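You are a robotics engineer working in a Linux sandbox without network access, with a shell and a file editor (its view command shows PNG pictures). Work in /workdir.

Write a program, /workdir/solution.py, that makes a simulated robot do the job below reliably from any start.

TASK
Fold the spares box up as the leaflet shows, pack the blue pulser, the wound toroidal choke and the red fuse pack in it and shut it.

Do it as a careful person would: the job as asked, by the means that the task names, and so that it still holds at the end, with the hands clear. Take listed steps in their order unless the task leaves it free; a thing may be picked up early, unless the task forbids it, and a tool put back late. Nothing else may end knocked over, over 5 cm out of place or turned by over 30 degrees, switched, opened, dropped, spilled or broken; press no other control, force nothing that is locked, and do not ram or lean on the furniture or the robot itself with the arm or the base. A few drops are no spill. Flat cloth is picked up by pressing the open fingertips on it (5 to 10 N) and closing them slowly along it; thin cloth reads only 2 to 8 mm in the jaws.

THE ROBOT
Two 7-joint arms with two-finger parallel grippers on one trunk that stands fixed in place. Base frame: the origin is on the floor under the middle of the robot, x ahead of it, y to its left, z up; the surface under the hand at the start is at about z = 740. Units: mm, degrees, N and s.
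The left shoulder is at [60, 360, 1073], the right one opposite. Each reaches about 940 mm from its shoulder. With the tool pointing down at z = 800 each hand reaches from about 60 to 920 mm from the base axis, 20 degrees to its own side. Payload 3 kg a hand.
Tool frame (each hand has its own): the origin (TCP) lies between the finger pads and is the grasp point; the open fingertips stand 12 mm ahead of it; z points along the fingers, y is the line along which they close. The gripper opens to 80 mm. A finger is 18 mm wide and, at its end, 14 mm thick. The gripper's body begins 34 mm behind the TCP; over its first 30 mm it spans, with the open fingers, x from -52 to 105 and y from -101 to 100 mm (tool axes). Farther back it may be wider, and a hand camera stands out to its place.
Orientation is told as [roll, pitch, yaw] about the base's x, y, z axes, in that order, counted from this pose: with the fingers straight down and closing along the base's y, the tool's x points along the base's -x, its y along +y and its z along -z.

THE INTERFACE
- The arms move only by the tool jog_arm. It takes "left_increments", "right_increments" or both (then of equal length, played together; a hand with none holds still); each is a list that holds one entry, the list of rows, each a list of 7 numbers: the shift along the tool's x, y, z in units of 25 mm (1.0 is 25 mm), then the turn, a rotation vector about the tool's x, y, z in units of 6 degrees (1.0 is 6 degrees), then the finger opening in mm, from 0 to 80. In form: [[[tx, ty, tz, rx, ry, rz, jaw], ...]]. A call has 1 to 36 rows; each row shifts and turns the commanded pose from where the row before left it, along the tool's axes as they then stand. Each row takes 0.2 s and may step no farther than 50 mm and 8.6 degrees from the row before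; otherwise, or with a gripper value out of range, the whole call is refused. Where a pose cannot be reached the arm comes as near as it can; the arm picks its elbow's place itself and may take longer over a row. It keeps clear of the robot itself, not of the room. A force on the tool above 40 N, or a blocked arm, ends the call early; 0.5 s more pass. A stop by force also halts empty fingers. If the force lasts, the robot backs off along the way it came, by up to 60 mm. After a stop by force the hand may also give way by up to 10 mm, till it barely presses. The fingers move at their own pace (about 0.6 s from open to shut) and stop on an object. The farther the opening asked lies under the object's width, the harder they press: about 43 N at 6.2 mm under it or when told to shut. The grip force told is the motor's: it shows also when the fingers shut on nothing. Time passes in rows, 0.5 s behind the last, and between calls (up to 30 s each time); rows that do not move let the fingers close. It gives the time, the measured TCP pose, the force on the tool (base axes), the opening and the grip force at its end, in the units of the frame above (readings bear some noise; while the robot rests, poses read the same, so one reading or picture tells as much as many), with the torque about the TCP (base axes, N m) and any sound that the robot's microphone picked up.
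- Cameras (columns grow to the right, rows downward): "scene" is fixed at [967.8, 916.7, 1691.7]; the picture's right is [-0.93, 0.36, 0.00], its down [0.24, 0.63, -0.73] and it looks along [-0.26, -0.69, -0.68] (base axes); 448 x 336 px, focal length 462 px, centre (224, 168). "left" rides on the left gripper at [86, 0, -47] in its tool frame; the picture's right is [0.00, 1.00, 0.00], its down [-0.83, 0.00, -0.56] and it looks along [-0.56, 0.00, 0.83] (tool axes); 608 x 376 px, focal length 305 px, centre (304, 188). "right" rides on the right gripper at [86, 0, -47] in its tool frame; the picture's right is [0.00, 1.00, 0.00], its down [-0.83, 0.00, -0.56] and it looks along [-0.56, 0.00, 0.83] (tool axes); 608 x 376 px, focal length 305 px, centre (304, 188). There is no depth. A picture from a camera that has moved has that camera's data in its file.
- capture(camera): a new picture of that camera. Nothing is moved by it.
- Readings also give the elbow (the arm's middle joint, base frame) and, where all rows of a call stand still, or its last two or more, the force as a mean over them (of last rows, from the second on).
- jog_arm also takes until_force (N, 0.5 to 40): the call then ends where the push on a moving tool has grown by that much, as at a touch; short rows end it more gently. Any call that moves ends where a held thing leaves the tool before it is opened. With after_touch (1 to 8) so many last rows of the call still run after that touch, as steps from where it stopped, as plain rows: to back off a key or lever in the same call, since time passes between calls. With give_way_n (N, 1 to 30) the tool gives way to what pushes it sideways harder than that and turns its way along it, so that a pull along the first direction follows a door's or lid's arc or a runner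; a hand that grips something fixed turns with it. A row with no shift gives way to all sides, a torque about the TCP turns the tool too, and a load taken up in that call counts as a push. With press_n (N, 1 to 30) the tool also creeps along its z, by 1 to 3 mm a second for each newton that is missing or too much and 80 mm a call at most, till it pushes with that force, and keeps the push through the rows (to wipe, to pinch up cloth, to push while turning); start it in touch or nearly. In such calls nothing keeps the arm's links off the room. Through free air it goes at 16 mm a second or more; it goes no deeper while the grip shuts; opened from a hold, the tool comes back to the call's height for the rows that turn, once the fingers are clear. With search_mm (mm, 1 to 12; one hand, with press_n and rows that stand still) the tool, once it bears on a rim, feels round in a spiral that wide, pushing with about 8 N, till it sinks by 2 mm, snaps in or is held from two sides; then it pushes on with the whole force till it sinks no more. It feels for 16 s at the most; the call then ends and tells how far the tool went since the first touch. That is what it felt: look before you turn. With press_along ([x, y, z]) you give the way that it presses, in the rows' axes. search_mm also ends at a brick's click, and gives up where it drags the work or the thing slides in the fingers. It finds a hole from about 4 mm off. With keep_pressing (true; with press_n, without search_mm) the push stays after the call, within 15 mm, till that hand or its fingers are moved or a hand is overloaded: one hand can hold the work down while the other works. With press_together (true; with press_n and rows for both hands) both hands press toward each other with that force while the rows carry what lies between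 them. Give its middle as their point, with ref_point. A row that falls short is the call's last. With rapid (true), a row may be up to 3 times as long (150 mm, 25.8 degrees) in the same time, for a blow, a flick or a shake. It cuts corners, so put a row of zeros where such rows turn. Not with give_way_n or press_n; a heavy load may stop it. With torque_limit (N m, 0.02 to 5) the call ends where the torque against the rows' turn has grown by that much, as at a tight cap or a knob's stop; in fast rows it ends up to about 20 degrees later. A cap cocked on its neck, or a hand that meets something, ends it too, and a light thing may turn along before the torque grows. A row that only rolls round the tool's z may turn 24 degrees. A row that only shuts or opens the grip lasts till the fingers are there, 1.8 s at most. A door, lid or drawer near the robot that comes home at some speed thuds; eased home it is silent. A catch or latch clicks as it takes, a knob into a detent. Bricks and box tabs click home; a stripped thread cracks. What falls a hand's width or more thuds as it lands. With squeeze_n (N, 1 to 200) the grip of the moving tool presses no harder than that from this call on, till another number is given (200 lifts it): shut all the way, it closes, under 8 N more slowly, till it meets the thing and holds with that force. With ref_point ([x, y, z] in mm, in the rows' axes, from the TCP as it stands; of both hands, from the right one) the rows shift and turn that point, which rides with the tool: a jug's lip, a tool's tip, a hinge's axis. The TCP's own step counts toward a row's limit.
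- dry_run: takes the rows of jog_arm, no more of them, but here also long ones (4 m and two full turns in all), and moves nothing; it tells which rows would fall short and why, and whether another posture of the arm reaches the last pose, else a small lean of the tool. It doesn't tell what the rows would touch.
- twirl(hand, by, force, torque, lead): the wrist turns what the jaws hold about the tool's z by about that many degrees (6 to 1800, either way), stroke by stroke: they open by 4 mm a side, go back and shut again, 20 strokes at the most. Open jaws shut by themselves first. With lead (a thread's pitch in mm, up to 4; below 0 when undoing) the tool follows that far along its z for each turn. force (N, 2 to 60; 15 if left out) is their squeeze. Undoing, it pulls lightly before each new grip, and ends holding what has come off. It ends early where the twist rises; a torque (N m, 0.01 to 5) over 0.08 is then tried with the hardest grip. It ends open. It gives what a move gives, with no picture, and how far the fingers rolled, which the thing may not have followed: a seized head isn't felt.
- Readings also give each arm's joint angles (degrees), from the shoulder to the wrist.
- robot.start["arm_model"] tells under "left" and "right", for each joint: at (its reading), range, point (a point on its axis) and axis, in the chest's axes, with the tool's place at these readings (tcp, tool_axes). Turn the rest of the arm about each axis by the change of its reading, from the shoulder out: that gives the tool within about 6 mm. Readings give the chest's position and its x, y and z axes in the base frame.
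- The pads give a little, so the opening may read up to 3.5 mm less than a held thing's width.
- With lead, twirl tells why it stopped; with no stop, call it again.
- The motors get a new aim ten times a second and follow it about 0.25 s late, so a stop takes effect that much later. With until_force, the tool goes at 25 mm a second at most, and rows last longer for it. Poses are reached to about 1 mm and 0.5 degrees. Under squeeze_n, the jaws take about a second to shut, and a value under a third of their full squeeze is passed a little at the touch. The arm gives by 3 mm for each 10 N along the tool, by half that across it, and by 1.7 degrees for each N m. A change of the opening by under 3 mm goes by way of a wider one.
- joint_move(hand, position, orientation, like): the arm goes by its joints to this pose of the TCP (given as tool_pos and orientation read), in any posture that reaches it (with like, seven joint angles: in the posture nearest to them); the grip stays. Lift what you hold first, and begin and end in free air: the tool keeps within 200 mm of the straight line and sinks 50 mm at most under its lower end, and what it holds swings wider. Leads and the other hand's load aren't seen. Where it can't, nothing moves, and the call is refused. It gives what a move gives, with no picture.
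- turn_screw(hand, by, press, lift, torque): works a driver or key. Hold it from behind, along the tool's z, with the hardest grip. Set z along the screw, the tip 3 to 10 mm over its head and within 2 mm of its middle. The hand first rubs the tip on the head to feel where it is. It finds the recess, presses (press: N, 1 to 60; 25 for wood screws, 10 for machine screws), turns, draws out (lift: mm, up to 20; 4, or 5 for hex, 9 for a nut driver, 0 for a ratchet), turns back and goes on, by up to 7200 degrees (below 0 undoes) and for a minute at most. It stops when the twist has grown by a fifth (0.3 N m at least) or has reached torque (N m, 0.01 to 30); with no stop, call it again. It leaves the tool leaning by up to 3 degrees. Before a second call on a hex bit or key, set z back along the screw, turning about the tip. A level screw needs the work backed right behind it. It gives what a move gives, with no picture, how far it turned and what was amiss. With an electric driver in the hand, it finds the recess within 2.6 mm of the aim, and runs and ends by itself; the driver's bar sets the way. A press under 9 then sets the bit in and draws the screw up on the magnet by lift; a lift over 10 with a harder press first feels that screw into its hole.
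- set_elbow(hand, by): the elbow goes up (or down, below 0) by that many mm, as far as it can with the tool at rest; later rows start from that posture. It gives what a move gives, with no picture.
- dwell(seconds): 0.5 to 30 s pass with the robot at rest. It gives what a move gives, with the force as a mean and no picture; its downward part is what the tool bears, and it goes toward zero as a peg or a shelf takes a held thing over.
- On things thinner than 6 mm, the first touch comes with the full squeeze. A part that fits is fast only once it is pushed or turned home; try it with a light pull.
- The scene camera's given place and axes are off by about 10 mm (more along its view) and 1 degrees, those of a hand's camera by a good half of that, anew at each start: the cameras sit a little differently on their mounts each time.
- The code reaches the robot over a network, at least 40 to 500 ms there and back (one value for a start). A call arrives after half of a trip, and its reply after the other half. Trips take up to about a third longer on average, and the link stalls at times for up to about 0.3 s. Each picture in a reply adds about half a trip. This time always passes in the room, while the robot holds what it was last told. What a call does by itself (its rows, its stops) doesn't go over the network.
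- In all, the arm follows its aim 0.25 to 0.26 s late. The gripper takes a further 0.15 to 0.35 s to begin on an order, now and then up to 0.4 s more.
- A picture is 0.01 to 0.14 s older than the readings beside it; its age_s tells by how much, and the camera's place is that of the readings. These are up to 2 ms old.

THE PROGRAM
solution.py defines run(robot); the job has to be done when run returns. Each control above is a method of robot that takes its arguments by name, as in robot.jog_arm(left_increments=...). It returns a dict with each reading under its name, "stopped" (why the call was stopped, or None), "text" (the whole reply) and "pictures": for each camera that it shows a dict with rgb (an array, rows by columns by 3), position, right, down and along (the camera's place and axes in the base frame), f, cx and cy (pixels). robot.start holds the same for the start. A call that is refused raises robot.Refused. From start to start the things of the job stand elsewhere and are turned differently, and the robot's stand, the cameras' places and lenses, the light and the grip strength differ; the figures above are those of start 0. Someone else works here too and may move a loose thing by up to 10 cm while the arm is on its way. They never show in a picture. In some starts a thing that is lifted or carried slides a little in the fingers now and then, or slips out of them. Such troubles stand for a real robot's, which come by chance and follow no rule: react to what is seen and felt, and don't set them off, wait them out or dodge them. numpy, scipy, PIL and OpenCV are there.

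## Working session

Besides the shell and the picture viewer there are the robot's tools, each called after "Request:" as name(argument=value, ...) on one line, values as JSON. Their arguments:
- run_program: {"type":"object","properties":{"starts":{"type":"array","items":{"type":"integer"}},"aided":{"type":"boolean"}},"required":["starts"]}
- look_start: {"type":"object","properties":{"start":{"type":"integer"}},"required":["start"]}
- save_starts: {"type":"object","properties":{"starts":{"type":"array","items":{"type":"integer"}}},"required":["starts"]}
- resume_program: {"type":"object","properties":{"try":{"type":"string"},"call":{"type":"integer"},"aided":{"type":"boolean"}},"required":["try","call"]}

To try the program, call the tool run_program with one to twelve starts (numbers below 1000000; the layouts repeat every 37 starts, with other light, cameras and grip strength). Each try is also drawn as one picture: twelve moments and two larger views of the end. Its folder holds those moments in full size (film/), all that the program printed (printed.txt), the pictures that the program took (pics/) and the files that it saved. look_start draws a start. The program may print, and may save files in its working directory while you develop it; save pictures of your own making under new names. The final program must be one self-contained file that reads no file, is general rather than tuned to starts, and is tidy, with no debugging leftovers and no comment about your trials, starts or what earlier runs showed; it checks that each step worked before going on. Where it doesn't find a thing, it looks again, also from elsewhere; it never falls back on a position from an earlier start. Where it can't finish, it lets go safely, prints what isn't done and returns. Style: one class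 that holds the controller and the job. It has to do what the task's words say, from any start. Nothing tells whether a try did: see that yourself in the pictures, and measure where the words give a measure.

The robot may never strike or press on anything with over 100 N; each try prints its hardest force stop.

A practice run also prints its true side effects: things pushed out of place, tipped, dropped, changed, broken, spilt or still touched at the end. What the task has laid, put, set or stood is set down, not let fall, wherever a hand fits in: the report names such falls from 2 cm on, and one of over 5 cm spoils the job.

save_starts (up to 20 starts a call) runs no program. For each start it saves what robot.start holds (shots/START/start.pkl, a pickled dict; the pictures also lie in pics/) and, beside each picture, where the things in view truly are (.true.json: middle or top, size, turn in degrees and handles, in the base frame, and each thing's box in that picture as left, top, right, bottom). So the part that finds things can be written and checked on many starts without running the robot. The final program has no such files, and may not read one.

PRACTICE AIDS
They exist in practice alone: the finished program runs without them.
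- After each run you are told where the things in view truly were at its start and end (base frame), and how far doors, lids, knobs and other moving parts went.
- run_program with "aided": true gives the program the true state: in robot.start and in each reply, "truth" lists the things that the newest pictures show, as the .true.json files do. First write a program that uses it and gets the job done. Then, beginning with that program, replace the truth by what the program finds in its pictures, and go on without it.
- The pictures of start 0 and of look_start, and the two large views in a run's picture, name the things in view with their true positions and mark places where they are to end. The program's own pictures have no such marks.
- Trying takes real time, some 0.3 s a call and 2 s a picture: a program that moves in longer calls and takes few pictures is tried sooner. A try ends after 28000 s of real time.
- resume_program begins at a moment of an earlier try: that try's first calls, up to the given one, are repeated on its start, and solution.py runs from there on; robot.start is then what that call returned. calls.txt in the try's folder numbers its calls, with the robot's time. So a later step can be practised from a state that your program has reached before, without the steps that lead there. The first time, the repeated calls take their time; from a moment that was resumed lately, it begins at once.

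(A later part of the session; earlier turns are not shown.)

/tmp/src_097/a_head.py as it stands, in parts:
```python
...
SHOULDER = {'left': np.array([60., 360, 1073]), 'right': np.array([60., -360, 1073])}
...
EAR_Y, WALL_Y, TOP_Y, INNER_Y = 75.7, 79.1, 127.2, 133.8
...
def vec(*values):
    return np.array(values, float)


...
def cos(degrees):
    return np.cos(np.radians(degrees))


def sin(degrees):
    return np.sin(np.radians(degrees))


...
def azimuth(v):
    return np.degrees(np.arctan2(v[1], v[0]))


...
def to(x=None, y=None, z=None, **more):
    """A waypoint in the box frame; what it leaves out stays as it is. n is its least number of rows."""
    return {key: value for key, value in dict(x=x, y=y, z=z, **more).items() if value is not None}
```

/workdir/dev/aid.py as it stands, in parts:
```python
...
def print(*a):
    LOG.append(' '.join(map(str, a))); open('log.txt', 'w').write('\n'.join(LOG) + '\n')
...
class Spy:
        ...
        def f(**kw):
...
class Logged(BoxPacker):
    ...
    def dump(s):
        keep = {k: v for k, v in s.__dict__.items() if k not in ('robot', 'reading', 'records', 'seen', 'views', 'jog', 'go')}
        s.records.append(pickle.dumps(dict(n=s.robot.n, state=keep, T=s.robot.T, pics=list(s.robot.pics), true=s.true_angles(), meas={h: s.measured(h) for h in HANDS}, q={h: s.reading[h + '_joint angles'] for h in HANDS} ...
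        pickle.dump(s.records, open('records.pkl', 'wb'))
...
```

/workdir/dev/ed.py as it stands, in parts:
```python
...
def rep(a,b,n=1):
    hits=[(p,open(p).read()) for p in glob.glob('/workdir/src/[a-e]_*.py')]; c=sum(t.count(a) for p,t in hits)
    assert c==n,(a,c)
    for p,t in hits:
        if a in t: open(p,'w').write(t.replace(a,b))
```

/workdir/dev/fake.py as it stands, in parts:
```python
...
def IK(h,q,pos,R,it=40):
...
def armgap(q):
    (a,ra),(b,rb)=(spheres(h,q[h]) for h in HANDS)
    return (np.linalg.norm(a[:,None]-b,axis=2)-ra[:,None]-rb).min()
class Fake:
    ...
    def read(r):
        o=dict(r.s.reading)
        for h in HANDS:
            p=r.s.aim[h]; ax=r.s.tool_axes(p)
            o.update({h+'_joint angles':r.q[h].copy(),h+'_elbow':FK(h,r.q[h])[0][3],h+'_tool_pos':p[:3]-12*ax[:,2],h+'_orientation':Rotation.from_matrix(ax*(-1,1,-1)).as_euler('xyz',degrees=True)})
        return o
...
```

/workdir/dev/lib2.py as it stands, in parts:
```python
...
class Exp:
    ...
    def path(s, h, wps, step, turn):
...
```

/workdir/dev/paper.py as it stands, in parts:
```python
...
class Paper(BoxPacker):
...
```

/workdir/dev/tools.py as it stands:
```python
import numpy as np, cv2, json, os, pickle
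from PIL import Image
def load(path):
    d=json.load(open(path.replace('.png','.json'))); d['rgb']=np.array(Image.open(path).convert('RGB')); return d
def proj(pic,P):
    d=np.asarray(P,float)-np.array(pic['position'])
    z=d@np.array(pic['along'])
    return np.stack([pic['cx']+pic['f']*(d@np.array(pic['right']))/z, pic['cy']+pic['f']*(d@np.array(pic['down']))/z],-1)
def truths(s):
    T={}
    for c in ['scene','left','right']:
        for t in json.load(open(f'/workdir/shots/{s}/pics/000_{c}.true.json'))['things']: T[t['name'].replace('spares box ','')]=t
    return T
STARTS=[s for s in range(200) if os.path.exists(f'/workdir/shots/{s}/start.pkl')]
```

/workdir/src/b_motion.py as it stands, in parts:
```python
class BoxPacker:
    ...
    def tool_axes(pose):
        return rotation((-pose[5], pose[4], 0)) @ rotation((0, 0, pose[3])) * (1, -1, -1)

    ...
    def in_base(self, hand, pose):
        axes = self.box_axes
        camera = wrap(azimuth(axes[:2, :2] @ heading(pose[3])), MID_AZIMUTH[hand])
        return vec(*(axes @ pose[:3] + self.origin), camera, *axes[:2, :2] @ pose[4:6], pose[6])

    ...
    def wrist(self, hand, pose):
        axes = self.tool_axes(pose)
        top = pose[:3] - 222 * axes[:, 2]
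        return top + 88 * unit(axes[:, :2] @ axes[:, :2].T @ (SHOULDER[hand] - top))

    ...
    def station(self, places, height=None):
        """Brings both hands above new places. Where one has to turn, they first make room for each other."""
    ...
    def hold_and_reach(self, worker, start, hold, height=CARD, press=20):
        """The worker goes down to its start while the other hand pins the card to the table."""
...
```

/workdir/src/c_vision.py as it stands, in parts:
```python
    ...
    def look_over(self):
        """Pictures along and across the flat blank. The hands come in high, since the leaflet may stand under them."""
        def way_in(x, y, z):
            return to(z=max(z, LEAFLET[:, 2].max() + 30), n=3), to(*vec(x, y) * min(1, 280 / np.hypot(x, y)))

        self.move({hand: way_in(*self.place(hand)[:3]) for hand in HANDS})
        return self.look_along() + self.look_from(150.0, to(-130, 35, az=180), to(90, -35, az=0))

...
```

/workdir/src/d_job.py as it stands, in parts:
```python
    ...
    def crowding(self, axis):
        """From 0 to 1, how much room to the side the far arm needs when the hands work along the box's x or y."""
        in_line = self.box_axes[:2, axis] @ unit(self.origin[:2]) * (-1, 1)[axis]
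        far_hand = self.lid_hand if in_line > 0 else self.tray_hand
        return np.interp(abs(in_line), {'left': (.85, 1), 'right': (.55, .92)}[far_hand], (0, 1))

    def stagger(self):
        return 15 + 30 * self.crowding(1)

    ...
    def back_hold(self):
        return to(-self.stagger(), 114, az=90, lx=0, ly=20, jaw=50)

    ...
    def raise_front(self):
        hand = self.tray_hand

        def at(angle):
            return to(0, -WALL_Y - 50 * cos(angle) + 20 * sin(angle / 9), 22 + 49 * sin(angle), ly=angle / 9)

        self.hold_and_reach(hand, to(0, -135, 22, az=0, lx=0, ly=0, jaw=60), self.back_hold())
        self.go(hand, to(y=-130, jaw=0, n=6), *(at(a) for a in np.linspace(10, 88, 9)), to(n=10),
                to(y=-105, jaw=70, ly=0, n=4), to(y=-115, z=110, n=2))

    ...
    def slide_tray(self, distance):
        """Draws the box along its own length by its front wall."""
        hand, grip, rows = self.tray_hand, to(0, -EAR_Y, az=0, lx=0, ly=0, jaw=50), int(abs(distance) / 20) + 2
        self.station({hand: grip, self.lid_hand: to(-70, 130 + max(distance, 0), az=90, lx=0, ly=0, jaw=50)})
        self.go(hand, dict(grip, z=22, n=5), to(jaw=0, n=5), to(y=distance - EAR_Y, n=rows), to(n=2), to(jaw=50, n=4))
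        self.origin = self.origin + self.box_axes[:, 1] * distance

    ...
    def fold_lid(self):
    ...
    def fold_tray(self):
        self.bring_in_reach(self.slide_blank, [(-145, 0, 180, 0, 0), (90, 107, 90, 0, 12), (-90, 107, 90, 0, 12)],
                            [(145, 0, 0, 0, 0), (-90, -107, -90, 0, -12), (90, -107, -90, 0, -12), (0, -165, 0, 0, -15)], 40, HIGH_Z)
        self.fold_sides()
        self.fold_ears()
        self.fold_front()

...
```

```bash
cd /workdir && cat dev/fake.py dev/F dev/mk dev/S; ls dev; ls | tail -20
```

```text
"""Paper run with a pseudo-inverse model of the arms: elbow y, joint ends, flips."""
import sys; sys.path.insert(0,'/workdir/dev')
from paper import *
MM=pickle.load(open('/workdir/shots/0/start.pkl','rb'))['arm_model']
MM={h:{k:np.array(v,float) for k,v in MM[h].items() if k in('at','range','point','axis','tcp','tool_axes')} for h in HANDS}
def FK(h,q):
    m=MM[h]; R=np.eye(3); t=vec(0,0,1073); P=np.empty((7,3)); A=np.empty((7,3)); rv=m['axis']*np.radians(q-m['at'])[:,None]
    for i in range(7):
        p=m['point'][i]; P[i]=R@p+t; A[i]=R@m['axis'][i]; R=R@cv2.Rodrigues(rv[i])[0]; t=P[i]-R@p
    return P,A,R@m['tcp']+t,R@m['tool_axes'].T
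def jac(P,A,t):
    d=t-P; return np.r_[(A[:,[1,2,0]]*d[:,[2,0,1]]-A[:,[2,0,1]]*d[:,[1,2,0]]).T/300,A.T]
def IK(h,q,pos,R,it=40):
    rg=MM[h]['range']; q=q.copy()
    for _ in range(it):
        P,A,t,Rn=FK(h,q); e=np.r_[(pos-t)/300,cv2.Rodrigues(R@Rn.T)[0].ravel()]
        if abs(e).max()<2e-3: break
        J=jac(P,A,t); d=J.T@np.linalg.solve(J@J.T+2e-3*np.eye(6),e)
        blk=((q<=rg[:,0])&(d<0))|((q>=rg[:,1])&(d>0))
        if blk.any(): J[:,blk]=0; d=J.T@np.linalg.solve(J@J.T+2e-3*np.eye(6),e)
        d=np.degrees(d); q=np.clip(q+d*min(1,12/(abs(d).max()+1e-9)),*rg.T)
    return q,abs(e).max()
def spheres(h,q):
    P,A,t,R=FK(h,vec(*q)); z=R[:,2]; E=P[3]
    W=P[5]-A[5]*((P[5]-t)@A[5]); T=t+z*((W-t)@z); f=A[4]*np.sign(A[4]@(W-E)); n=U(np.cross(T-W,z))*(1 if h=='left' else -1); n4=A[3]
    C=[(E-60*n4,E+60*n4,60),(W-310*f,W-210*f,60),(W-200*f-70*n,W-88*n,42),(W-40*n,W+5*n,52),(W,T,45),(T-20*z,T+80*z,45)]
    return np.concatenate([np.linspace(a,b,8) for a,b,_ in C]),np.repeat([c[2] for c in C],8)
def armgap(q):
    (a,ra),(b,rb)=(spheres(h,q[h]) for h in HANDS)
    return (np.linalg.norm(a[:,None]-b,axis=2)-ra[:,None]-rb).min()
class Fake:
    class Refused(Exception): pass
    def __init__(r,s,start): r.s=s; r.start=start; r.q={h:vec(*start[h+'_joint angles']) for h in HANDS}; r.count={'j':0,'e':0}
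    def read(r):
        o=dict(r.s.reading)
        for h in HANDS:
            p=r.s.aim[h]; ax=r.s.tool_axes(p)
            o.update({h+'_joint angles':r.q[h].copy(),h+'_elbow':FK(h,r.q[h])[0][3],h+'_tool_pos':p[:3]-12*ax[:,2],h+'_orientation':Rotation.from_matrix(ax*(-1,1,-1)).as_euler('xyz',degrees=True)})
        return o
    def joint_move(r,hand,position,orientation,like):
        R=Rotation.from_euler('xyz',orientation,degrees=True).as_matrix()*(-1,1,-1)
        q,e=IK(hand,np.clip(vec(*like),*MM[hand]['range'].T),vec(*position),R)
        if e>.01: r.s.flag(hand,'ref',1); raise r.Refused()
        r.s.flag(hand,'jm',max(np.linalg.norm(FK(hand,a)[2]-position) for a in np.linspace(q,r.q[hand],5)),25)
        r.q[hand]=q; r.count['j']+=1; r.s.trace(hand,'jm'); return r.read()
    def set_elbow(r,hand,by):
        q=r.q[hand]; P,A,t,R=FK(hand,q); z0=P[3,2]; r.count['e']+=1
        for _ in range(60):
            P,A,_,_=FK(hand,q); n=np.linalg.svd(jac(P,A,t))[2][-1]; g=np.cross(A[:3],P[3]-P[:3])[:,2]@n[:3]
            q2,e=IK(hand,np.clip(q+4*n*np.sign(g*by),*MM[hand]['range'].T),t,R); z=FK(hand,q2)[0][3,2]
            if e>.01 or (z-P[3,2])*np.sign(by)<.05 or abs(z-z0)>abs(by): break
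            q=q2
        r.q[hand]=q; r.s.trace(hand,'se'); return r.read()
class Arms(Paper):
    travel=BoxPacker.travel
    if hasattr(BoxPacker,'untwist'): untwist=BoxPacker.untwist
    if hasattr(BoxPacker,'square_arm'): square_arm=BoxPacker.square_arm
    def __init__(s,n,seed=0):
        super().__init__(n); s.robot=Fake(s,s.robot.start); s.res={}; s.show=None
        if seed:
            g=np.random.default_rng(seed*100+n); d=vec(g.uniform(-35,35),g.uniform(-5,35),0); s.origin=s.first_origin=s.origin+d; s.yaw+=g.uniform(-6,6); s.share_work()
    def flag(s,h,k,v,least=0):
        key=(s.stage,h[0].upper()+k)
        if v>least: s.res[key]=max(v,s.res.get(key,0))
    def trace(s,h,w):
        if s.show and s.stage in s.show[1:] and h[0]==s.show[0]: print(' ',s.stage,w,s.robot.q[h].round().astype(int),s.aim[h][:6].round().astype(int),round(FK(h,s.robot.q[h])[0][3,1]))
    def jog(s,tracks,**o):
        last=dict(s.aim)
        for i in range(max(map(len,tracks.values()))+1):
            s.flag('g','',30-armgap(s.robot.q))
            for h,ps in tracks.items():
                p=ps[min(i,len(ps)-1)]
                if abs(p-last[h])[:6].max()<.01: continue
                last[h]=p; ax=s.tool_axes(p); q0=s.robot.q[h]; q,e=IK(h,q0,p[:3]-12*ax[:,2],ax); s.robot.q[h]=q
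                'all' in (s.show or ()) and s.stage in s.show and h[0]==s.show[0] and print('    ',q.round().astype(int),p[:6].round().astype(int),round(e*300)); s.flag(h,'miss',e*300,6); s.flag(h,'jump',abs(q-q0).max(),35)
                P=FK(h,q)[0]; u=P[4]-P[0]; s.flag(h,'in',-(P[3]-P[0])@U(np.cross([0,0,P[0,1]],u)),130)
                if h=='right': s.flag(h,'y',-P[3,1],392)
                for j in np.flatnonzero(abs(q[:,None]-MM[h]['range']).min(1)<1): s.flag(h,'end',j+1)
        t=super().jog(tracks,**o); s.reading=s.robot.read()
        for h in tracks: s.trace(h,[f.name for f in __import__('traceback').extract_stack() if f.name not in('jog','move','go')][-1][:8] if s.show else '')
        return t
if __name__=='__main__':
  for a in sys.argv[1].split(','):
    n,_,seed=a.partition('.'); s=Arms(int(n),int(seed or 0)); s.show=sys.argv[2:]
    try: eval(__import__('os').environ.get('DO') or open('/workdir/dev/ALL').read()); s.rise()
    except RuntimeError as e: print(e)
    o={}
    for (st,k),v in s.res.items(): o.setdefault(st,[]).append(f'{k}{v:.0f}')
    print(a,int(s.yaw),s.origin[:2].round().astype(int),*s.robot.count.values(),' '.join(st+':'+','.join(v) for st,v in o.items()),flush=True)
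#!/bin/bash
cd /workdir; export OMP_NUM_THREADS=1 OPENBLAS_NUM_THREADS=1
L=${1:-1,4,5,10,13,14,15,16,19,20,21,22,23,25,26,27,28,31,33,35,44}
python3 dev/fake.py $(echo $L | tr , '\n' | awk 'NR%2' | paste -sd,) > /tmp/f1 2>&1 &
python3 dev/fake.py $(echo $L | tr , '\n' | awk 'NR%2==0' | paste -sd,) > /tmp/f2 2>&1; wait; cat /tmp/f1 /tmp/f2 | sort -n
#!/bin/bash
# mk 'python statements' [class] [run call]
cd /workdir; cat src/[a-d]_*.py dev/aid.py > solution.py
python3 - "$@" >> solution.py <<'P'
import sys,glob,pickle
a=sys.argv[1:]; cls=a[1] if len(a)>1 else 'Aided'
print(f"def run(robot):\n    s = {cls}(robot)")
if len(a)>2:
    f=sorted(glob.glob(f'/workdir/runs/{a[2]}*/records.pkl'),key=len)[0]
    R=[pickle.loads(r) for r in pickle.load(open(f,'rb'))]; r=[r for r in R if r['n']<=int(a[3])][-1]
    print(f"    r = pickle.loads({pickle.dumps(r)!r}); s.__dict__.update(r['state']); s.robot.T = {{**r['T'], **s.robot.T}}; s.robot.n = {a[3]}; s.angle.setdefault('floor', 0.)")
print("    try:\n        "+a[0]+"\n    except Exception: print(traceback.format_exc()[-600:])")
P
#!/bin/bash
# short log: only troubles and the last state
for d in /workdir/runs/$1*; do echo "== $(basename $d)"; python3 - $d/log.txt <<'P'
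import sys,re
st={};n=0
for l in open(sys.argv[1]):
    l=re.sub(' +',' ',l.strip()).replace('[ ','[')
    if l.startswith(('yaw','refused joint_move')) or not l: continue
    if not l.startswith('#'): print('  '+l[:160]); continue
    f=l.split()[1]; st.update({k:v for k,v in re.findall(r' ([A-Z]+)=(-?\d+)',l)})
    if f=='bear_on' and l.endswith((': th',': t')): continue
    if '//' in l and 'click' not in l:
        n+=1
        if n<14: print('  '+re.sub(r' (e[lr]|flip.)=-?\d+|approached as far as the arm can|; the commanded.*','',l)[:210])
print('  end',' '.join(k+v for k,v in st.items()))
P
done
ALL
E
F
G
L
P
PB
PP
Q
S
T
X
aid.py
clr.py
e1.py
e10.py
e11.py
e12.py
e13.py
e14.py
e15.py
e2.py
e3.py
e4.py
e5.py
e6.py
e7.py
e8.py
e9.py
ed.py
fake.py
gap.py
gap2.py
gaps.py
kin.py
lay.py
lay2.py
lib.py
lib2.py
lk.py
mk
need.py
paper.py
pb.py
pbs.py
pp.py
pv.py
sheet.py
show.py
sl.py
st.py
sw.py
t1.py
tk.py
tools.py
top.py
v1.py
v2.py
v3.py
vis.py
wall.py
dev
pics
runs
shots
solution.py
src
start0
```

```bash
cd /workdir && cat dev/paper.py dev/ALL dev/aid.py; dev/F 1,4,10,19,25,26,27,29,15,20,44,35
```

```text
"""Paper run: follows the job on every layout without the simulator; reports arm gaps and stretch per stage."""
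import sys,glob; sys.path.insert(0,'/workdir/dev')
from tools import *
exec(''.join(open(f).read() for f in sorted(glob.glob('/workdir/src/[a-d]_*.py'))))
U=lambda v:v/np.linalg.norm(v)
def armpts(s,h,pose):
    up=-s.tool_axes(pose)[:,2]; tip=pose[:3]; S=SHOULDER[h]
    T=tip+222*up; d=S-T; W=T+88*U(d-up*(d@up)); v=W-S; L=np.linalg.norm(v); v=v/L
    a=(L*L+327**2-393**2)/(2*L); E=S+a*v+np.sqrt(max(0,327**2-a*a))*U(np.array([0,0,1])-v*v[2])
    k=[E,W,T+30*up,tip+170*up]
    n=43*U(np.cross(T-W,-up)); assert n@np.cross([0,0,1],v)>0
    return np.concatenate([np.linspace(u,w,12) for u,w in zip(k,k[1:])]+[np.linspace(W+.2*(T-W),W+.4*(E-W),12)+n])
NOM={'raising the first side':{'left side':40},'folding the second side':{'right side':82},'folding the first side':{'left side':82},
 'lifting the inner wall':{'inner wall':67},'raising the front wall':{'front wall':41},'locking the inner wall':{'front wall':90,'wall top':80,'inner wall':100,'left side':90,'right side':90},'folding the back wall':{'back wall':39}}
NAMES=['left side','right side','left front ear','right front ear','left back ear','right back ear','front wall','wall top','inner wall','back wall','lid','left wing','right wing','flap']
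class Paper(BoxPacker):
    def __init__(s,n):
        class Rb: start=pickle.load(open(f'/workdir/shots/{n}/start.pkl','rb'))
        super().__init__(Rb); s.T=truths(n); b=s.T['spares box']; s.origin=vec(*b['centre'][:2],740); s.yaw=b['yaw']; s.first_origin=s.origin
        s.share_work() if hasattr(s,'share_work') else s.share(); s.track=[]; s.stage='start'; s.k=0
        T=s.T; s.parts = {k: (vec(*T[k]['centre'][:2], TABLE), T[k]['yaw'], PARTS[k]) for k in PARTS}; s.reading=dict(s.reading,left_width=45,right_width=45); s.notes=[]
        s.leaflet=pickle.load(open(f'/tmp/leaf_{n}.pkl','rb'))
        if 'leaflet' in T: s.leaflet = (LEAFLET - (0, 96.5, 0)) @ rotation((0, 0, T['leaflet']['yaw'])).T + (*T['leaflet']['centre'][:2], TABLE)
        s.true_leaflet=L=s.leaflet; f=L[:2].mean(0); s.leaflet=f+1.02*(L-f)-6*U(np.cross([0,0,1],L[1]-L[0]))
    def locate(s,*a): pass
    def look(s,*a): pass
    def travel(s,h,*w): s.go(h,*w)
    def untwist(s,h): pass
    def transfer(s,part,x,y,az,f):
        c,h,p=s.plan_grasp(part,s.angle['back wall']); s.reading[h+'_width']=p[6]-22; c2,w=s.plan_carry(part,s.angle['back wall'],h,p,x,y,az)
        s.notes.append(f"{part[0]}{h[0].upper()}{np.hypot(*p[4:6]):.0f}/{c:.0f}+{c2:.0f}"+(f"z{w[0][2]-740:.0f}" if w[0][2]>840 else '')+'*'*(f==0))
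        super().transfer(part,x,y,az,f); c,_,z=s.parts[part]; s.parts[part]=c,s.aim[h][3],z
    def share(s):
        n = vec(-s.origin[1], s.origin[0], 0); ax = s.box_axes
        if ax[:, 1] @ n < 0: s.lid_hand, s.tray_hand = 'right', 'left'
        s.mirror = -1 if (ax[:, 0] @ n > 0) == (s.lid_hand == 'left') else 1
    def jog(s,tracks,**o):
        for i in range(max(map(len,tracks.values()))):
            for h,p in tracks.items(): s.aim[h]=p[i].copy()
            s.track.append((s.stage,{h:s.aim[h].copy() for h in HANDS},s.origin.copy(),dict(s.angle)))
        return 'click'
    def measured(s,h): return s.aim[h].copy() if hasattr(s,'track') else super().measured(h)
    def force(s,h): return vec(0,0,25*(s.stage!='shut'))
    def skim_table(s,*a): pass
    def bear_on(s,hand,w,away,depth,push): s.go(hand,w(depth)); return depth
    def survey(s,*a,**k): pass
    def step(s,what,done,action,panels=(),tries=1):
        if done(): return
        panels=list(panels or ())
        s.stage=(''.join(w[0] for w in panels[0].split()).upper()+(what[:2] if 'wall' in what or 'side' in what else '') if panels else what[:4]+what.split()[2][0]); action(); s.rise()
        if 'slid' in what and not done(): action(); s.rise()
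        s.angle.update(NOM.get(what,{p:{'ear':85,'wing':96,'flap':58}.get(p.split()[-1],0) for p in panels}))

# hand boxes in (tool x, tool y, height above tip)
BOX={'body':((-27,27),(-100,100),(46,115)),'block':((-52,-27),(-25,25),(62,99)),'cam':((27,105),(-23,23),(52,100)),'neck':((-45,45),(-45,45),(115,200))}
def surf(b):
    g=np.stack(np.meshgrid(*[np.linspace(lo,hi,int((hi-lo)/12)+2) for lo,hi in b]),-1).reshape(-1,3); B=np.array(b)
    return g[((g==B[:,0])|(g==B[:,1])).any(1)]
PTS=np.concatenate([surf(b) for b in BOX.values()])
def handpts(s,p): return (PTS*[1,1,-1])@s.tool_axes(p).T+p[:3]
def boxd(q,b):
    B=np.array(b,float); d=np.abs(q-B.mean(1))-(B[:,1]-B[:,0])/2
    return (np.linalg.norm(np.maximum(d,0),axis=1)+np.minimum(d.max(1),0)).min()
def handd(s,p,pts):
    q=((pts-p[:3])@s.tool_axes(p))*[1,1,-1]; return min(boxd(q,b) for b in BOX.values())
def cardpts(s,o,ang):
    F=s.panel_frames(ang); out=[]
    for k,(_,_,_,ol) in PANELS.items():
        e=np.concatenate([np.linspace(a,b,int(np.linalg.norm(a-b)/10)+2) for a,b in zip(ol,np.roll(ol,1,0))]); out.append(e@F[k][0].T+F[k][1])
    return np.concatenate(out)-s.origin+o
def leafpts(s):
    if s.leaflet is None: return None
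    return np.concatenate([np.linspace(a,b,30) for a,b in np.linspace(s.true_leaflet[:2],s.true_leaflet[:1:-1],24)])
    u,v=np.meshgrid(np.linspace(-1,1,30),np.linspace(-1,1,41)); L=np.stack([u*t['size'][0]/2,v*t['size'][1]/2,(1-abs(v))*t['size'][2]],-1).reshape(-1,3)
    return L@rotation((0,0,t['yaw'])).T+[*t['centre'][:2],740]
if __name__=='__main__':
  np.set_printoptions(precision=0,suppress=True,linewidth=200)
  for n in ([int(a) for a in sys.argv[2].split(',')] if len(sys.argv)>2 else [n for n in STARTS if n<37 or n==44]):
    s=Paper(n); eval(sys.argv[1]); res={}; LF=leafpts(s); last=None
    for st,P,o,ang in s.track:
        for h in HANDS: P[h][2]=max(P[h][2],743.2+9*sin(np.hypot(*P[h][4:6]))) if P[h][2]<740.5 else P[h][2]
        a,b=(armpts(s,h,P[h]) for h in HANDS); key=(tuple(o),tuple(ang.values()))
        if key!=last: CP=cardpts(s,o,ang); last=key
        m={'a':np.linalg.norm(a[:,None]-b,axis=2).min()-130,'R':710-max(s.stretch(h,P[h]) for h in HANDS),
           'h':min(handd(s,P[h],handpts(s,P[s.other(h)])) for h in HANDS)-10,'c':min(handd(s,P[h],CP) for h in HANDS)-3 if st not in('FWlo','shut') else 9,
           'f':min(np.linalg.norm(q[:24,None]-(CP if LF is None else np.r_[CP,LF]),axis=2).min() for q in (a,b))-70 if st!='shut' else 9,
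           'L':min(handd(s,P[h],LF) for h in HANDS)-25 if LF is not None else 9}
        for k,v in m.items():
            if v<res.get((st,k),(0,))[0]: res[st,k]=(v,P,o)
    print(n,int(s.yaw),int(s.box_axes[:,1]@(s.origin-s.first_origin)),' '.join(f"{st}:{k}{v[0]:.0f}" for (st,k),v in res.items() if v[0]<-1),'|',*s.notes)
    if len(sys.argv)>3:
        for k,v in res.items(): s.origin=v[2]; k[1] in sys.argv[3] and v[0]<-4 and print('  ',k,round(v[0]),s.in_box(v[1][s.lid_hand]),s.in_box(v[1][s.tray_hand]))
s.look_over(),setattr(s,"free_z",130.),s.fold_tray(),s.fold_lid(),s.pack(),setattr(s,"stage","shut"),s.shut_lid()

LOG = []
def print(*a):
    LOG.append(' '.join(map(str, a))); open('log.txt', 'w').write('\n'.join(LOG) + '\n')
import pickle, sys, traceback
np.set_printoptions(precision=1, suppress=True, linewidth=200)
SHORT = {'left side': 'LS', 'right side': 'RS', 'left front ear': 'LF', 'right front ear': 'RF', 'left back ear': 'LB', 'right back ear': 'RB', 'front wall': 'FW', 'wall top': 'WT', 'inner wall': 'IW', 'back wall': 'BW', 'lid': 'LID', 'left wing': 'LW', 'right wing': 'RW', 'flap': 'FL'}
class Spy:
    def __init__(s, robot): s.r = robot; s.start = robot.start; s.Refused = robot.Refused; s.n = 0; s.T = {}; s.note(robot.start); s.pics = []
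    def note(s, res):
        s.T.update({t['name'].replace('spares box ', '').replace('lid ', ''): t for t in res.get('truth', [])})
    def __getattr__(s, k):
        def f(**kw):
            try: res = getattr(s.r, k)(**kw)
            except s.Refused as e: print('refused', k, kw.get('hand'), np.round(kw.get('like', 0)), e); raise
            s.n += 1; s.note(res)
            if k in ('joint_move', 'set_elbow'):
                extra = [l[:150] for l in res['text'].split('\n') if not l.startswith(('time_s', 'left', 'right', 'chest', 'stops so', 'hardest'))]
                print(f"#{s.n} {k} {kw['hand']} {np.round(res[kw['hand'] + '_joint angles'])}", *('// ' + e for e in extra))
            if k == 'capture': s.pics.append((s.n, kw['camera']))
            return res
        return f
class Logged(BoxPacker):
    def __init__(s, robot):
        super().__init__(Spy(robot)); s.seen = {}; s.tipped = False; s.records = []
    def true_angles(s):
        sw = lambda k: k if s.mirror > 0 else k.replace('left', '#').replace('right', 'left').replace('#', 'right')
        return {k: s.robot.T[sw(k)]['now'] for k in SHORT if sw(k) in s.robot.T}
    def true_pose(s):
        T = s.robot.T; b = T.get('spares box')
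        if not b: return None
        C = vec(*b['centre'][:2], TABLE); y = rotation((0, 0, b['yaw']))[:, 1]
        return C - y * WALL_Y * (1 - cos(b['tilt'])), b['yaw'], b['tilt']
    def state(s):
        now = {}; p = s.true_pose()
        if p: now['box'] = f"{(s.box_axes.T @ (p[0] - s.origin))[:2].round().astype(int)}{wrap(p[1] - s.yaw):.0f}t{p[2]:.0f}"
        now.update({SHORT[k]: f"{v:.0f}".replace('-0', '0') for k, v in s.true_angles().items()})
        for h, sg in zip(HANDS, (1, -1)):
            u = s.reading[h + '_tool_pos'] - SHOULDER[h]; n = unit(np.cross((0, 0, sg), u)); now['e' + h[0]] = str(round((s.reading[h + '_elbow'] - SHOULDER[h]) @ n / 20))
            now['flip' + h[0]] = str(9 * int(abs(s.reading[h + '_joint angles'][2]) > 80))
        ch = {k: v for k, v in now.items() if (v != s.seen.get(k) if k == 'box' else abs(float(v) - float(s.seen.get(k, 0))) > 1)}
        s.seen.update(ch); return ' '.join(f'{k}={v}' for k, v in ch.items())
    def jog(s, tracks, **o):
        moved = [h for h in tracks if abs(np.array(tracks[h]) - s.aim[h]).max() > 1e-6] or list(tracks)
        text = super().jog(tracks, **o); L = s.reading; tracks = moved
        st = [f.name for f in traceback.extract_stack() if f.name not in ('jog', 'move', 'go', '<lambda>', '<genexpr>')]
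        extra = [l[:32] if 'passed its limit' in l else l[:200] for l in text.split('\n') if not l.startswith(('time_s', 'left_', 'right_', 'chest', 'left joints', 'right joints', 'stops so', 'hardest press'))]
        t = f"#{s.robot.n} {st[-1]} t{L['time_s']:.0f}"
        for h in tracks: t += f" {'A' if h == s.lid_hand else 'B'}{s.place(h)[:3]} F{s.force(h).round().astype(int)} w{L[h + '_width']:.0f}"
        print(t, '|', s.state(), *('// ' + e for e in extra)); s.dump()
        if 'blocked' in text or 'out of reach' in text: print(*(f"{h} q{np.round(L[h + '_joint angles'])} e{np.round(L[h + '_elbow'])}" for h in HANDS))
        return text
    def dump(s):
        keep = {k: v for k, v in s.__dict__.items() if k not in ('robot', 'reading', 'records', 'seen', 'views', 'jog', 'go')}
        s.records.append(pickle.dumps(dict(n=s.robot.n, state=keep, T=s.robot.T, pics=list(s.robot.pics), true=s.true_angles(), meas={h: s.measured(h) for h in HANDS}, q={h: s.reading[h + '_joint angles'] for h in HANDS})))
        pickle.dump(s.records, open('records.pkl', 'wb'))
    def errs(s):
        p = s.true_pose(); tr = s.true_angles()
        return f"err{vec(*(s.origin - p[0])[:2], wrap(s.yaw - p[1]))} " + ' '.join(f'{SHORT[k]}{s.angle[k]:.0f}/{v:.0f}' for k, v in tr.items() if abs(s.angle[k] - v) > (16 if 'front ear' in k and v > 88 else 8) and k not in FRONT[1:]) + (f" slope{s.front_slope():.0f}/{sum(tr.get(k, 0) for k in FRONT):.0f}" if abs(s.front_slope() - sum(tr.get(k, 0) for k in FRONT) - 4) > 13 else '')
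    def fit_box(s, views, expected, *a):
        q = super().fit_box(views, expected, *a); e = s.errs(); bad = q < .7 or '/' in e or np.linalg.norm(s.origin - s.true_pose()[0]) > 3
        print(f"#{s.robot.n} fit {'// ' * bool(bad)}q{q:.2f} {e}"); s.dump(); return q
    def find_part(s, part, views, least):
        f = super().find_part(part, views, least)
        if f or least < .8:
            t = s.robot.T[part]; c, y, z = s.parts.get(part, (vec(0, 0, 0), 0, ())); e = vec(*(c - t['centre'])[:2], wrap(4 * (y - t['yaw'])) / 4)
            print(f"#{s.robot.n} part {'// ' * bool(not f or abs(e[:2]).max() > 6 or abs(e[2]) > 12 or tuple(z) != PARTS[part])}{part.split()[-1]} {f} {e} {z if tuple(z) != PARTS[part] else ''} least{least}")
        return f
    def find_all(s):
        super().find_all(); print('yaw', round(s.yaw), s.origin, s.lid_hand, s.mirror, s.errs()); s.dump()
    def survey(s, e): super().survey(e); s.dump()
    def locate(s, *a): super().locate(*a); s.dump()
class Aided(Logged):
    def survey(s, panels=()):
        for h in HANDS + ('scene',) * (s.free_z > 150): s.robot.capture(camera=h)
        s.origin, s.yaw, _ = s.true_pose(); s.angle.update(s.true_angles()); s.true_parts(); s.dump()
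    def true_parts(s):
        T = s.robot.T; s.parts = {k: (vec(*T[k]['centre'][:2], TABLE), T[k]['yaw'], PARTS[k]) for k in PARTS if k in T}; s.leaflet = None
        if 'leaflet' in T: s.leaflet = (LEAFLET - (0, 96.5, 0)) @ rotation((0, 0, T['leaflet']['yaw'])).T + (*T['leaflet']['centre'][:2], TABLE)
    def locate(s, part, hand):
        s.robot.capture(camera=hand); s.true_parts(); s.dump()
    def find_all(s):
        s.origin, s.yaw, _ = s.true_pose(); s.first_origin = s.origin
        s.share_work()
        print('yaw', s.yaw, s.origin, s.lid_hand, s.mirror); s.dump()
        s.look_over(); s.free_z = 130.; s.true_parts(); s.dump()
    def look(s, h): s.robot.capture(camera=h)
1 -91 [408  34] 9 0 RSfo:G8 LFE:G5 FWra:G60 FWlo:G15 slidb:G47 F:G63 LW:G55 RW:G13 shut:Rjump46,Rend7,G19
4 -90 [389 -14] 17 0 slidb:G39 LSra:G14 RSfo:G35 LSfo:G24 FWra:G48 FWlo:G5 F:G58 LW:G53 RW:G10 BWfo:Lin186,Lend7,Lmiss66 packb:Ljm122 shut:Rjump54,Rin158,Rend7,Rjm26,G20
10 -86 [394  21] 14 0 slidb:G34 LSra:G10 RSfo:G40 LSfo:G18 FWra:G37 F:G60 LW:G51 RW:G7 shut:Rjump63,Rend7,G13
15 -110 [472   8] 5 0 FWra:G19 slidb:G16 F:G43 LW:G53 RW:G38 BWfo:Rin152 shut:G2
19 -102 [332 -40] 19 0 slidb:G43 LSra:G65 RSfo:G53 LSfo:G12 LFE:G13 FWra:G55 FWlo:G15 F:G59 LW:G79 RW:G16 packr:Ry404 shut:Ry466,Rend7,Rjump97,Rjm69,Rin132,G10
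20 -112 [473 -24] 6 0 RSfo:G22 LSfo:G18 FWra:G10 slidb:G11 F:G33 LW:G42 RW:G45 fetcb:G5
25 -80 [410 -60] 13 0 RSfo:G19 LSfo:G11 FWra:G16 FWlo:G1 slidb:G13 F:G44 LW:G41 RW:G25 shut:Ry412,Rjump49,Rend6
26 -80 [426  16] 12 0 LSra:G14 RSfo:G37 LSfo:G28 FWra:G13 FWlo:G0 slidb:G15 F:G40 LW:G35 RW:G14 shut:G5
27 84 [563  52] 22 0 LSra:G40 RSfo:G72 LSfo:G25 LFE:Ljump36 RFE:Ljump36 FWli:Ljm34 FWra:Ljm39 FWlo:Ljm41,G34 slidb:Ljm33,G29 F:G46 LW:G74 RW:G58 BWfo:G27 shut:Lend4,G2
29 -15 [566 -67] 8 0 LSra:G29 RSfo:G22 LSfo:G23 LFE:G8 F:G54 LW:G35 RW:G34 slidb:G8 shut:G8
35 68 [ 629 -112] 8 0 FWlo:G28 slidb:G28 F:G22 LW:G19 RW:G56 shut:Ljm28,G7
44 -102 [436  24] 12 0 LSra:G2 RSfo:G22 LSfo:G16 FWra:G8 slidb:G11 F:G32 LW:G26 RW:G4 fetcb:G5 packr:Ry419 shut:G7
```

```bash
cd /workdir && for d in runs/0[89]* runs/10*; do n=$(basename $d); s=$(echo $n | grep -o 'start_\?[0-9]*' | grep -o '[0-9]*'); c=$(grep -c 'other arm' $d/log.txt 2>/dev/null); L=$((s%37)); case $L in 1|4|10|19|27|25|26) echo "$n L$L other=$c $(grep 'other arm' $d/log.txt | awk '{print $1,$2}' | paste -sd' ') last=$(tail -1 $d/log.txt | cut -c1-50)";; esac; done 2>/dev/null | tail -50
```

```text
081_start25 L25 other=1 #141 raise_lid last=#284 fit q0.83 err[-0.6  0.5  0.1] 
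089_start19 L19 other=0  last=#219 rise t510 A[  1.  -2. 199.] F[ 0  1 -1] w80 B
091_start1 L1 other=0  last=#176 rise t500 A[-43.7 249.7 198.6] F[0 0 0] w70 B
091_start19 L19 other=0  last=#285 fit // q0.80 err[ 1.   0.2 -0. ] FL100/88
092_start1 L1 other=0  last=#247 fit // q0.70 err[ 0.1 -1.   0.1] FL64/87
092_start10 L10 other=0  last=#255 fit // q0.75 err[-1.2 -1.  -0.4] FL72/88
092_start4 L4 other=0  last=
093_start1 L1 other=  last=
094_start1 L1 other=0  last={'name': 'spares box wall top', 'centre': [491.0, 
095_start4 L4 other=0  last=#248 rise t611 A[-448.7   40.9  300.5] F[0 0 0] w7
095_start63 L26 other=0  last=#254 rise t653 A[-22.9 -25.  200.3] F[0 0 1] w40 B
097_start4 L4 other=0  last=#304 fit q0.80 err[ 0.4 -0.3 -0.3] 
097_start62 L25 other=0  last=#9 rise t24 A[-143.6   47.7  261.8] F[0 0 0] w80 B
097_start63 L26 other=0  last=#298 fit q0.78 err[-0.9  0.1 -0.3] 
100_start101 L27 other=0  last=#196 rise t472 A[-20.5 112.3 128.3] F[0 0 0] w70 B
100_start75 L1 other=2 #92 raise_front #93 raise_front last=#177 rise t448 A[-69.2 155.7 259.6] F[ 1  0 -1] w8
100_start93 L19 other=5 #108 raise_front #109 raise_front #110 raise_front #120 raise_front #121 raise_front last=#137 rise t353 A[-49.4 100.2 129.8] F[0 0 0] w70 B
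102_start101 L27 other=0  last=#142 fit q0.80 err[2.1 0.5 0.5] 
```

```bash
cd /workdir && cp -r src /tmp/src_102 && python3 - <<'P'
exec(open('/workdir/dev/ed.py').read())
rep("""        return to(-self.stagger(), 114, az=90, lx=0, ly=20, jaw=50)""","""        return to(-self.stagger(), 114, az=90, lx=0, ly=20, jaw=50)""")
rep("""        hand = self.tray_hand

        def at(angle):
            return to(0, -WALL_Y - 50 * cos(angle) + 20 * sin(angle / 9), 22 + 49 * sin(angle), ly=angle / 9)

        self.hold_and_reach(hand, to(0, -135, 22, az=0, lx=0, ly=0, jaw=60), self.back_hold())""",
"""        hand, room = self.tray_hand, self.crowding(1)

        def at(angle):
            return to(y=-WALL_Y - 50 * cos(angle) + 20 * sin(angle / 9), z=22 + 49 * sin(angle), ly=angle / 9)

        self.hold_and_reach(hand, to(20 * room, -135, 22, az=0, lx=10 * room, ly=0, jaw=60), self.back_hold())""")
rep("""to(0, -EAR_Y, az=0, lx=0, ly=0, jaw=50), int(abs(distance) / 20) + 2
        self.station({hand: grip, self.lid_hand: to(-70, 130""","""to(0, -EAR_Y, az=0, lx=0, ly=0, jaw=50), int(abs(distance) / 20) + 2
        self.station({hand: grip, self.lid_hand: to(-65 - self.stagger(), 130""")
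P
cat dev/ed.py; dev/F 1,4,10,19,25,26,27,29,15,20,44,35
```

```text
import glob
def rep(a,b,n=1):
    hits=[(p,open(p).read()) for p in glob.glob('/workdir/src/[a-e]_*.py')]; c=sum(t.count(a) for p,t in hits)
    assert c==n,(a,c)
    for p,t in hits:
        if a in t: open(p,'w').write(t.replace(a,b))
1 -91 [408  34] 9 0 RSfo:G8 LFE:G5 FWra:G12 FWlo:G15 slidb:G24 F:G63 LW:G55 RW:G13 shut:Rjump43,Rend7,G19
4 -90 [389 -14] 17 0 slidb:G15 LSra:G14 RSfo:G35 LSfo:G24 FWlo:G5 F:G58 LW:G53 RW:G10 BWfo:Lin186,Lend7,Lmiss66 packb:Ljm122 shut:Rjump54,Rin158,Rend7,Rjm26,G20
10 -86 [394  21] 14 0 slidb:G11 LSra:G10 RSfo:G40 LSfo:G18 F:G60 LW:G51 RW:G7 shut:Rjump63,Rend7,G13
15 -110 [472   8] 5 0 F:G43 LW:G55 RW:G42 BWfo:Rin152 shut:G2
19 -102 [332 -40] 19 0 slidb:G20 LSra:G65 RSfo:G53 LSfo:G12 LFE:G13 FWra:G6 FWlo:G15 F:G59 LW:G79 RW:G16 packr:Ry410 shut:Ry466,Rend7,Rjump97,Rjm69,Rin132,G10
20 -112 [473 -24] 6 0 RSfo:G22 LSfo:G18 F:G33 LW:G42 RW:G45
25 -80 [410 -60] 13 0 RSfo:G19 LSfo:G11 FWlo:G1 F:G44 LW:G41 RW:G25 shut:Ry412,Rjump49,Rend6
26 -80 [426  16] 12 0 LSra:G14 RSfo:G37 LSfo:G28 FWlo:G0 F:G40 LW:G35 RW:G14 shut:G5
27 84 [563  52] 23 0 LSra:G40 RSfo:G72 LSfo:G25 LFE:Ljump36 RFE:Ljump36 FWli:Ljm34 FWra:Ljm39 FWlo:Ljm41,G33 slidb:Ljm33,G1 F:G47 LW:G73 RW:G58 BWfo:G8 shut:Lend4,G12
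29 -15 [566 -67] 9 0 LSra:G29 RSfo:G22 LSfo:G23 LFE:G8 F:G54 LW:G35 RW:G34 slidb:G8 shut:G10
35 68 [ 629 -112] 6 0 FWlo:G28 F:G21 LW:G75 RW:G73 BWfo:G33 shut:Ljm28,G7
44 -102 [436  24] 11 0 LSra:G2 RSfo:G22 LSfo:G16 F:G31 LW:G26 RW:G37 packr:Ry418 shut:G7
```

```bash
cd /workdir && for s in 81 89 103; do grep -n -B2 -A5 'other arm' runs/100_start$s/log.txt | cut -c1-330; echo; done
```

```text
128-#132 fit q0.77 err[-0.2 -0.8 -0.4] 
129-#132 part choke True [-2.  0.  5.]  least0.86
130:#133 station t329 B[ 49.3 161.8 130.5] F[ 0  0 -1] w60 A[-13.6 311.5 131.9] F[ 0 -1  0] w0 |  // left hand out of reach, approached as far as the arm can: row 24 (row 24: the arm would meet the other arm; short by 15.0 mm and 0.0 degrees)
131-left q[ 27.  24.   4. 116.  -3.  40.  21.] e[ 238.  261. 1327.] right q[  12.   39.   15.   94.    3.   40. -148.] e[ 312. -285. 1265.]
132:#134 station t331 B[ 44.7 169.3 130.2] F[1 0 0] w60 A[-15.5 311.  129.5] F[0 0 0] w0 |  // left hand out of reach, approached as far as the arm can: row 6 (row 6: the arm would meet the other arm; short by 5.0 mm and 0.0 degrees)
133-left q[ 27.  25.   5. 114.  -3.  41.  21.] e[ 244.  259. 1324.] right q[  11.   39.   15.   94.    3.   39. -148.] e[ 313. -289. 1268.]
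134:#135 hold_and_reach t332 A[-15.2 312.  100.1] F[0 0 0] w0 B[ 43.8 169.6 121.7] F[ 1 -1  0] w60 | er=3 // left hand out of reach, approached as far as the arm can: row 1 (row 1: the arm would meet the other arm; short by 21.0 mm and 0.0 degrees)
135-left q[ 27.  26.   5. 114.  -3.  40.  21.] e[ 246.  256. 1322.] right q[   8.   43.   19.   94.   -2.   37. -145.] e[ 330. -298. 1249.]
136:#136 hold_and_reach t334 A[-14.6 311.8  70.6] F[ 0 -1  0] w0 B[ 42.5 171.8  88.7] F[0 0 0] w60 |  // left hand out of reach, approached as far as the arm can: row 6 (row 6: the arm would meet the other arm; short by 21.0 mm and 0.0 degrees)
137-left q[ 27.  30.   4. 113.  -3.  37.  21.] e[ 263.  249. 1306.] right q[   8.   47.   19.   93.   -3.   35. -146.] e[ 337. -298. 1229.]
138-#137 hold_and_reach t338 A[-15.2 311.   69.8] F[ 0  0 -1] w0 B[ 40.1 170.4  69.8] F[1 0 1] w60 | el=11
139-refused joint_move left [ 32.  34.   0. 107.   0.  18.  19.] it found no way there; nothing moved
140:#138 hold_and_reach t340 A[-15.4 310.7  43. ] F[0 0 0] w0 B[ 40.3 170.5  61.1] F[-1  1  1] w60 |  // left hand out of reach, approached as far as the arm can: row 1 (row 1: the arm would meet the other arm; short by 21.0 mm and 0.0 degrees)
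141-left q[-28.  70.  70. 107. -75.  66.  59.] e[ 364.  436. 1156.] right q[   7.   50.   20.   92.   -6.   33. -144.] e[ 346. -297. 1216.]
142-#139 hold_and_reach t343 A[-15.2 309.5  10.7] F[ 0  0 -1] w0 B[ 39.9 172.1   3. ] F[ 1 -5 16] w60 | 
143-#140 bear_on t345 B[ 39.7 172.3   3. ] F[ 4 -7 21] w60 | 
144-#141 fold_panel t347 A[-15.4 329.6   4.8] F[ 0 -1  0] w0 | box=[1 1]0t0
145-#142 bear_on t349 A[-16.7 323.    6.5] F[ 0 10  0] w0 | box=[2 0]-1t0

127-#124 fit q0.76 err[-0.3  0.1  0.5] 
128-#124 part choke True [ 1.8 -0.2 -5. ]  least0.86
129:#125 station t308 B[ 48.4 166.1 131.1] F[0 1 0] w60 A[-15.9 310.8 129.7] F[0 0 0] w0 | box=[0 0]-1t0 er=2 // left hand out of reach, approached as far as the arm can: row 24 (row 24: the arm would meet the other arm; short by 9.0 mm and 0.0 degrees)
130-left q[27. 42.  5. 86. -4. 53. 13.] e[ 296.  231. 1253.] right q[  10.   48.   10.   77.    6.   47. -148.] e[ 344. -297. 1223.]
131:#126 station t310 B[ 46.3 164.1 130.7] F[1 0 0] w60 A[-13.9 310.9 130.6] F[ 0  0 -1] w0 |  // left hand out of reach, approached as far as the arm can: row 6 (row 6: the arm would meet the other arm; short by 11.0 mm and 0.0 degrees)
132-left q[27. 41.  5. 87. -4. 52. 14.] e[ 295.  229. 1256.] right q[   6.   49.   15.   77.    1.   47. -146.] e[ 345. -311. 1224.]
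133:#127 station t312 B[ 44.  169.  126.4] F[ 0 -1  0] w60 A[-14.  310.9 130.2] F[0 0 0] w0 |  // left hand out of reach, approached as far as the arm can: row 6 (row 6: the arm would meet the other arm; short by 6.0 mm and 0.0 degrees)
134-left q[27. 43.  5. 84. -4. 53. 14.] e[ 302.  230. 1249.] right q[   6.   49.   15.   77.    0.   47. -146.] e[ 348. -311. 1220.]
135-folding the flap: a hand could not reach its place
136-#128 let_go t314 B[ 44.1 168.9 126.7] F[0 0 0] w70 | 
137-#129 let_go t316 A[-14.5 310.5 130.1] F[0 1 0] w70 | 
138-#130 rise t317 B[ 45.4 169.2 131.3] F[0 0 0] w70 | 

21-#21 bear_on t54 A[-134.2   30.7    0.7] F[-9  1  3] w30 | box=[4 2]-0t0
22-#22 bear_on t56 A[-132.5   31.2    0.5] F[-12   3   5] w30 | box=[5 2]-0t0
23:#23 lift_edge t58 A[-127.7   30.6   19.9] F[-11   2   0] w30 | box=[7 1]-0t0 LS=21 // left hand out of reach, approached as far as the arm can: row 7 (row 7: the arm would meet the other arm; short by 4.0 mm and 0.0 degrees)
24-left q[ 16.  26.  10. 138. -13.  18.  23.] e[ 258.  287. 1323.] right q[  29.   52.    5.   86.    1.   46. -133.] e[ 320. -209. 1203.]
25:#24 lift_edge t61 A[-118.2   29.5   23.7] F[0 0 0] w30 B[ 35.6 -33.8   4.4] F[-1  0  3] w80 | LS=4 el=10 // stopped in row 7 (left hand): the arm was blocked (arm near the other arm); the commanded pose is now the measured one
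26-left q[-34.  46.  55. 131. -69.  40.  59.] e[ 314.  449. 1255.] right q[  28.   52.    6.   86.    1.   47. -133.] e[ 322. -210. 1199.]
27:#25 lift_edge t63 A[-120.9   29.9   27.6] F[0 0 0] w30 B[ 35.5 -33.7   4. ] F[ 2 -3 22] w80 |  // left hand out of reach, approached as far as the arm can: row 6 (row 6: the arm would meet the other arm; short by 5.0 mm and 0.0 degrees)
28-left q[-34.  46.  56. 132. -68.  40.  58.] e[ 315.  449. 1260.] right q[  28.   53.    6.   86.    1.   47. -133.] e[ 322. -210. 1199.]
29-raising the first side: a hand could not reach its place
30-#26 let_go t65 A[-120.2   30.1   27.5] F[ 0  0 -1] w70 | 
31-#27 let_go t66 B[ 35.4 -33.7   4. ] F[ 2 -3 22] w80 | 
32-#28 rise t67 A[-121.2   30.3  127.4] F[0 1 0] w70 B[ 33.1 -35.1 116.7] F[ 0  0 -1] w80 | box=[6 1]-0t0
```

```bash
cd /workdir && cat > dev/scan.py <<'P'
import sys; sys.path.insert(0,'/workdir/dev')
from fake import *
import os
def nq(s,h,p):
    ax=s.tool_axes(p); sense=-np.sign(SHOULDER[h][1]); az=azimuth(s.wrist(h,p)-SHOULDER[h])
    q=vec(sense*az,35,0,100,0,45,sense*(az+180-p[3])); return IK(h,q,p[:3]-12*ax[:,2],ax)[0]
def gap(s,A,B):
    return armgap({h:nq(s,h,s.in_base(h,vec(*p,30))) for h,p in ((s.lid_hand,A),(s.tray_hand,B))})
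LAY=[n for n in range(37) if n!=7]+[44]
def states():
    if os.path.exists('/tmp/states.pkl'): return pickle.load(open('/tmp/states.pkl','rb'))
    out={}
    for n in LAY:
        s=Paper(n); s.look_over(); s.free_z=130.; s.fold_tray(); s.fold_lid()
        out[n]={st:o for st,_,o,_ in s.track}
    pickle.dump(out,open('/tmp/states.pkl','wb')); return out
ST=states(); PS={n:Paper(n) for n in LAY}
def at(n,st):
    s=PS[n]; s.origin=ST[n][st]; return s
def row(name,st,f,lay=LAY):
    print(f'{name:26s}',' '.join(f'{min(99,f(at(n,st))):3.0f}' for n in lay))
def head(st,lay=LAY):
    print(' '*26,' '.join(f'{n:3d}' for n in lay)); print(' '*26,' '.join(f'{-at(n,st).yaw:3.0f}' for n in lay))
P
cat > /tmp/s1.py <<'P'
exec(open('/workdir/dev/scan.py').read())
lay=sorted(LAY,key=lambda n:PS[n].yaw)
head('F',lay)
def flap(wx=-15,sw=-14,dx=0,hy=172,hl=0,hly=0):
    return lambda s:min(gap(s,(wx,y,z,90,sw,l),(s.stagger()-5+dx,hy,3,270,hl,hly)) for y,z,l in((325,3,0),(310,25,0),(290,35,10),(272,28,15)))
row('now','F',flap(),lay); row('wx-30','F',flap(wx=-30),lay); row('sw-18','F',flap(sw=-18),lay); row('hy150','F',flap(hy=150),lay); row('hy200','F',flap(hy=200),lay)
row('hly-6','F',flap(hly=-6),lay); row('stag','F',lambda s:s.stagger(),lay)
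P
python3 /tmp/s1.py
```

```text
                            20  15  19  44   1   4  10  25  26  13  30  28  21  14  23  16  33   5  31  22  24   3   6  12  18  36   2   8   0   9  34  17  11  32  29  35  27
                           112 110 102 102  91  90  86  80  80  77  77  75  72  71  70  69  67  66  66  65  62  59  58  55  48  45  43  43  38  36  32  24  19  16  15 -68 -84
now                         -9 -11 -31 -15 -31 -27 -28 -22 -25 -24 -25 -22 -23 -23 -23 -25 -26 -24 -27 -26 -26 -25 -27 -27 -28 -11 -36  -5  -2  -2  -9  -9 -12 -10 -17  26  19
wx-30                        3   1 -19  -3 -20 -15 -17  -9 -13 -12 -13 -10 -11 -11 -11 -13 -14 -12 -15 -15 -14 -13 -15 -16 -17  -1 -25   6  -3  -3  -9  -8  -9 -11 -15  28  20
sw-18                       -2  -3 -20  -7 -21 -17 -19 -12 -16 -15 -16 -14 -15 -16 -15 -18 -21 -18 -22 -22 -18 -18 -20 -21 -24  -6 -32   1  -4  -4 -11 -10 -12 -14 -20  15   7
hy150                       -1  -3 -16  -6 -16 -14 -15 -12 -13 -13 -13 -13 -13 -14 -14 -16 -16 -15 -18 -17 -15 -16 -18 -18 -19  -4 -25   7  13  11  11  12   6   8   2  40  22
hy200                      -12 -14 -40 -19 -42 -34 -35 -25 -30 -29 -30 -27 -27 -27 -27 -28 -30 -28 -30 -30 -30 -29 -30 -31 -32 -21 -40 -20 -29 -29 -36 -35 -34 -32 -38   8  -2
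hly-6                        0  -1 -14  -4 -14 -12 -12 -10 -12 -11 -12 -11 -12 -13 -12 -15 -14 -14 -16 -15 -13 -14 -16 -16 -17  -3 -23   9  15  13  10   9   2   5  -2  31  18
stag                        45  45  44  45  44  45  45  37  43  40  42  37  34  27  29  15  22  23  16  20  35  24  16  20  15  15  15  15  15  15  15  15  15  15  15  45  45
```

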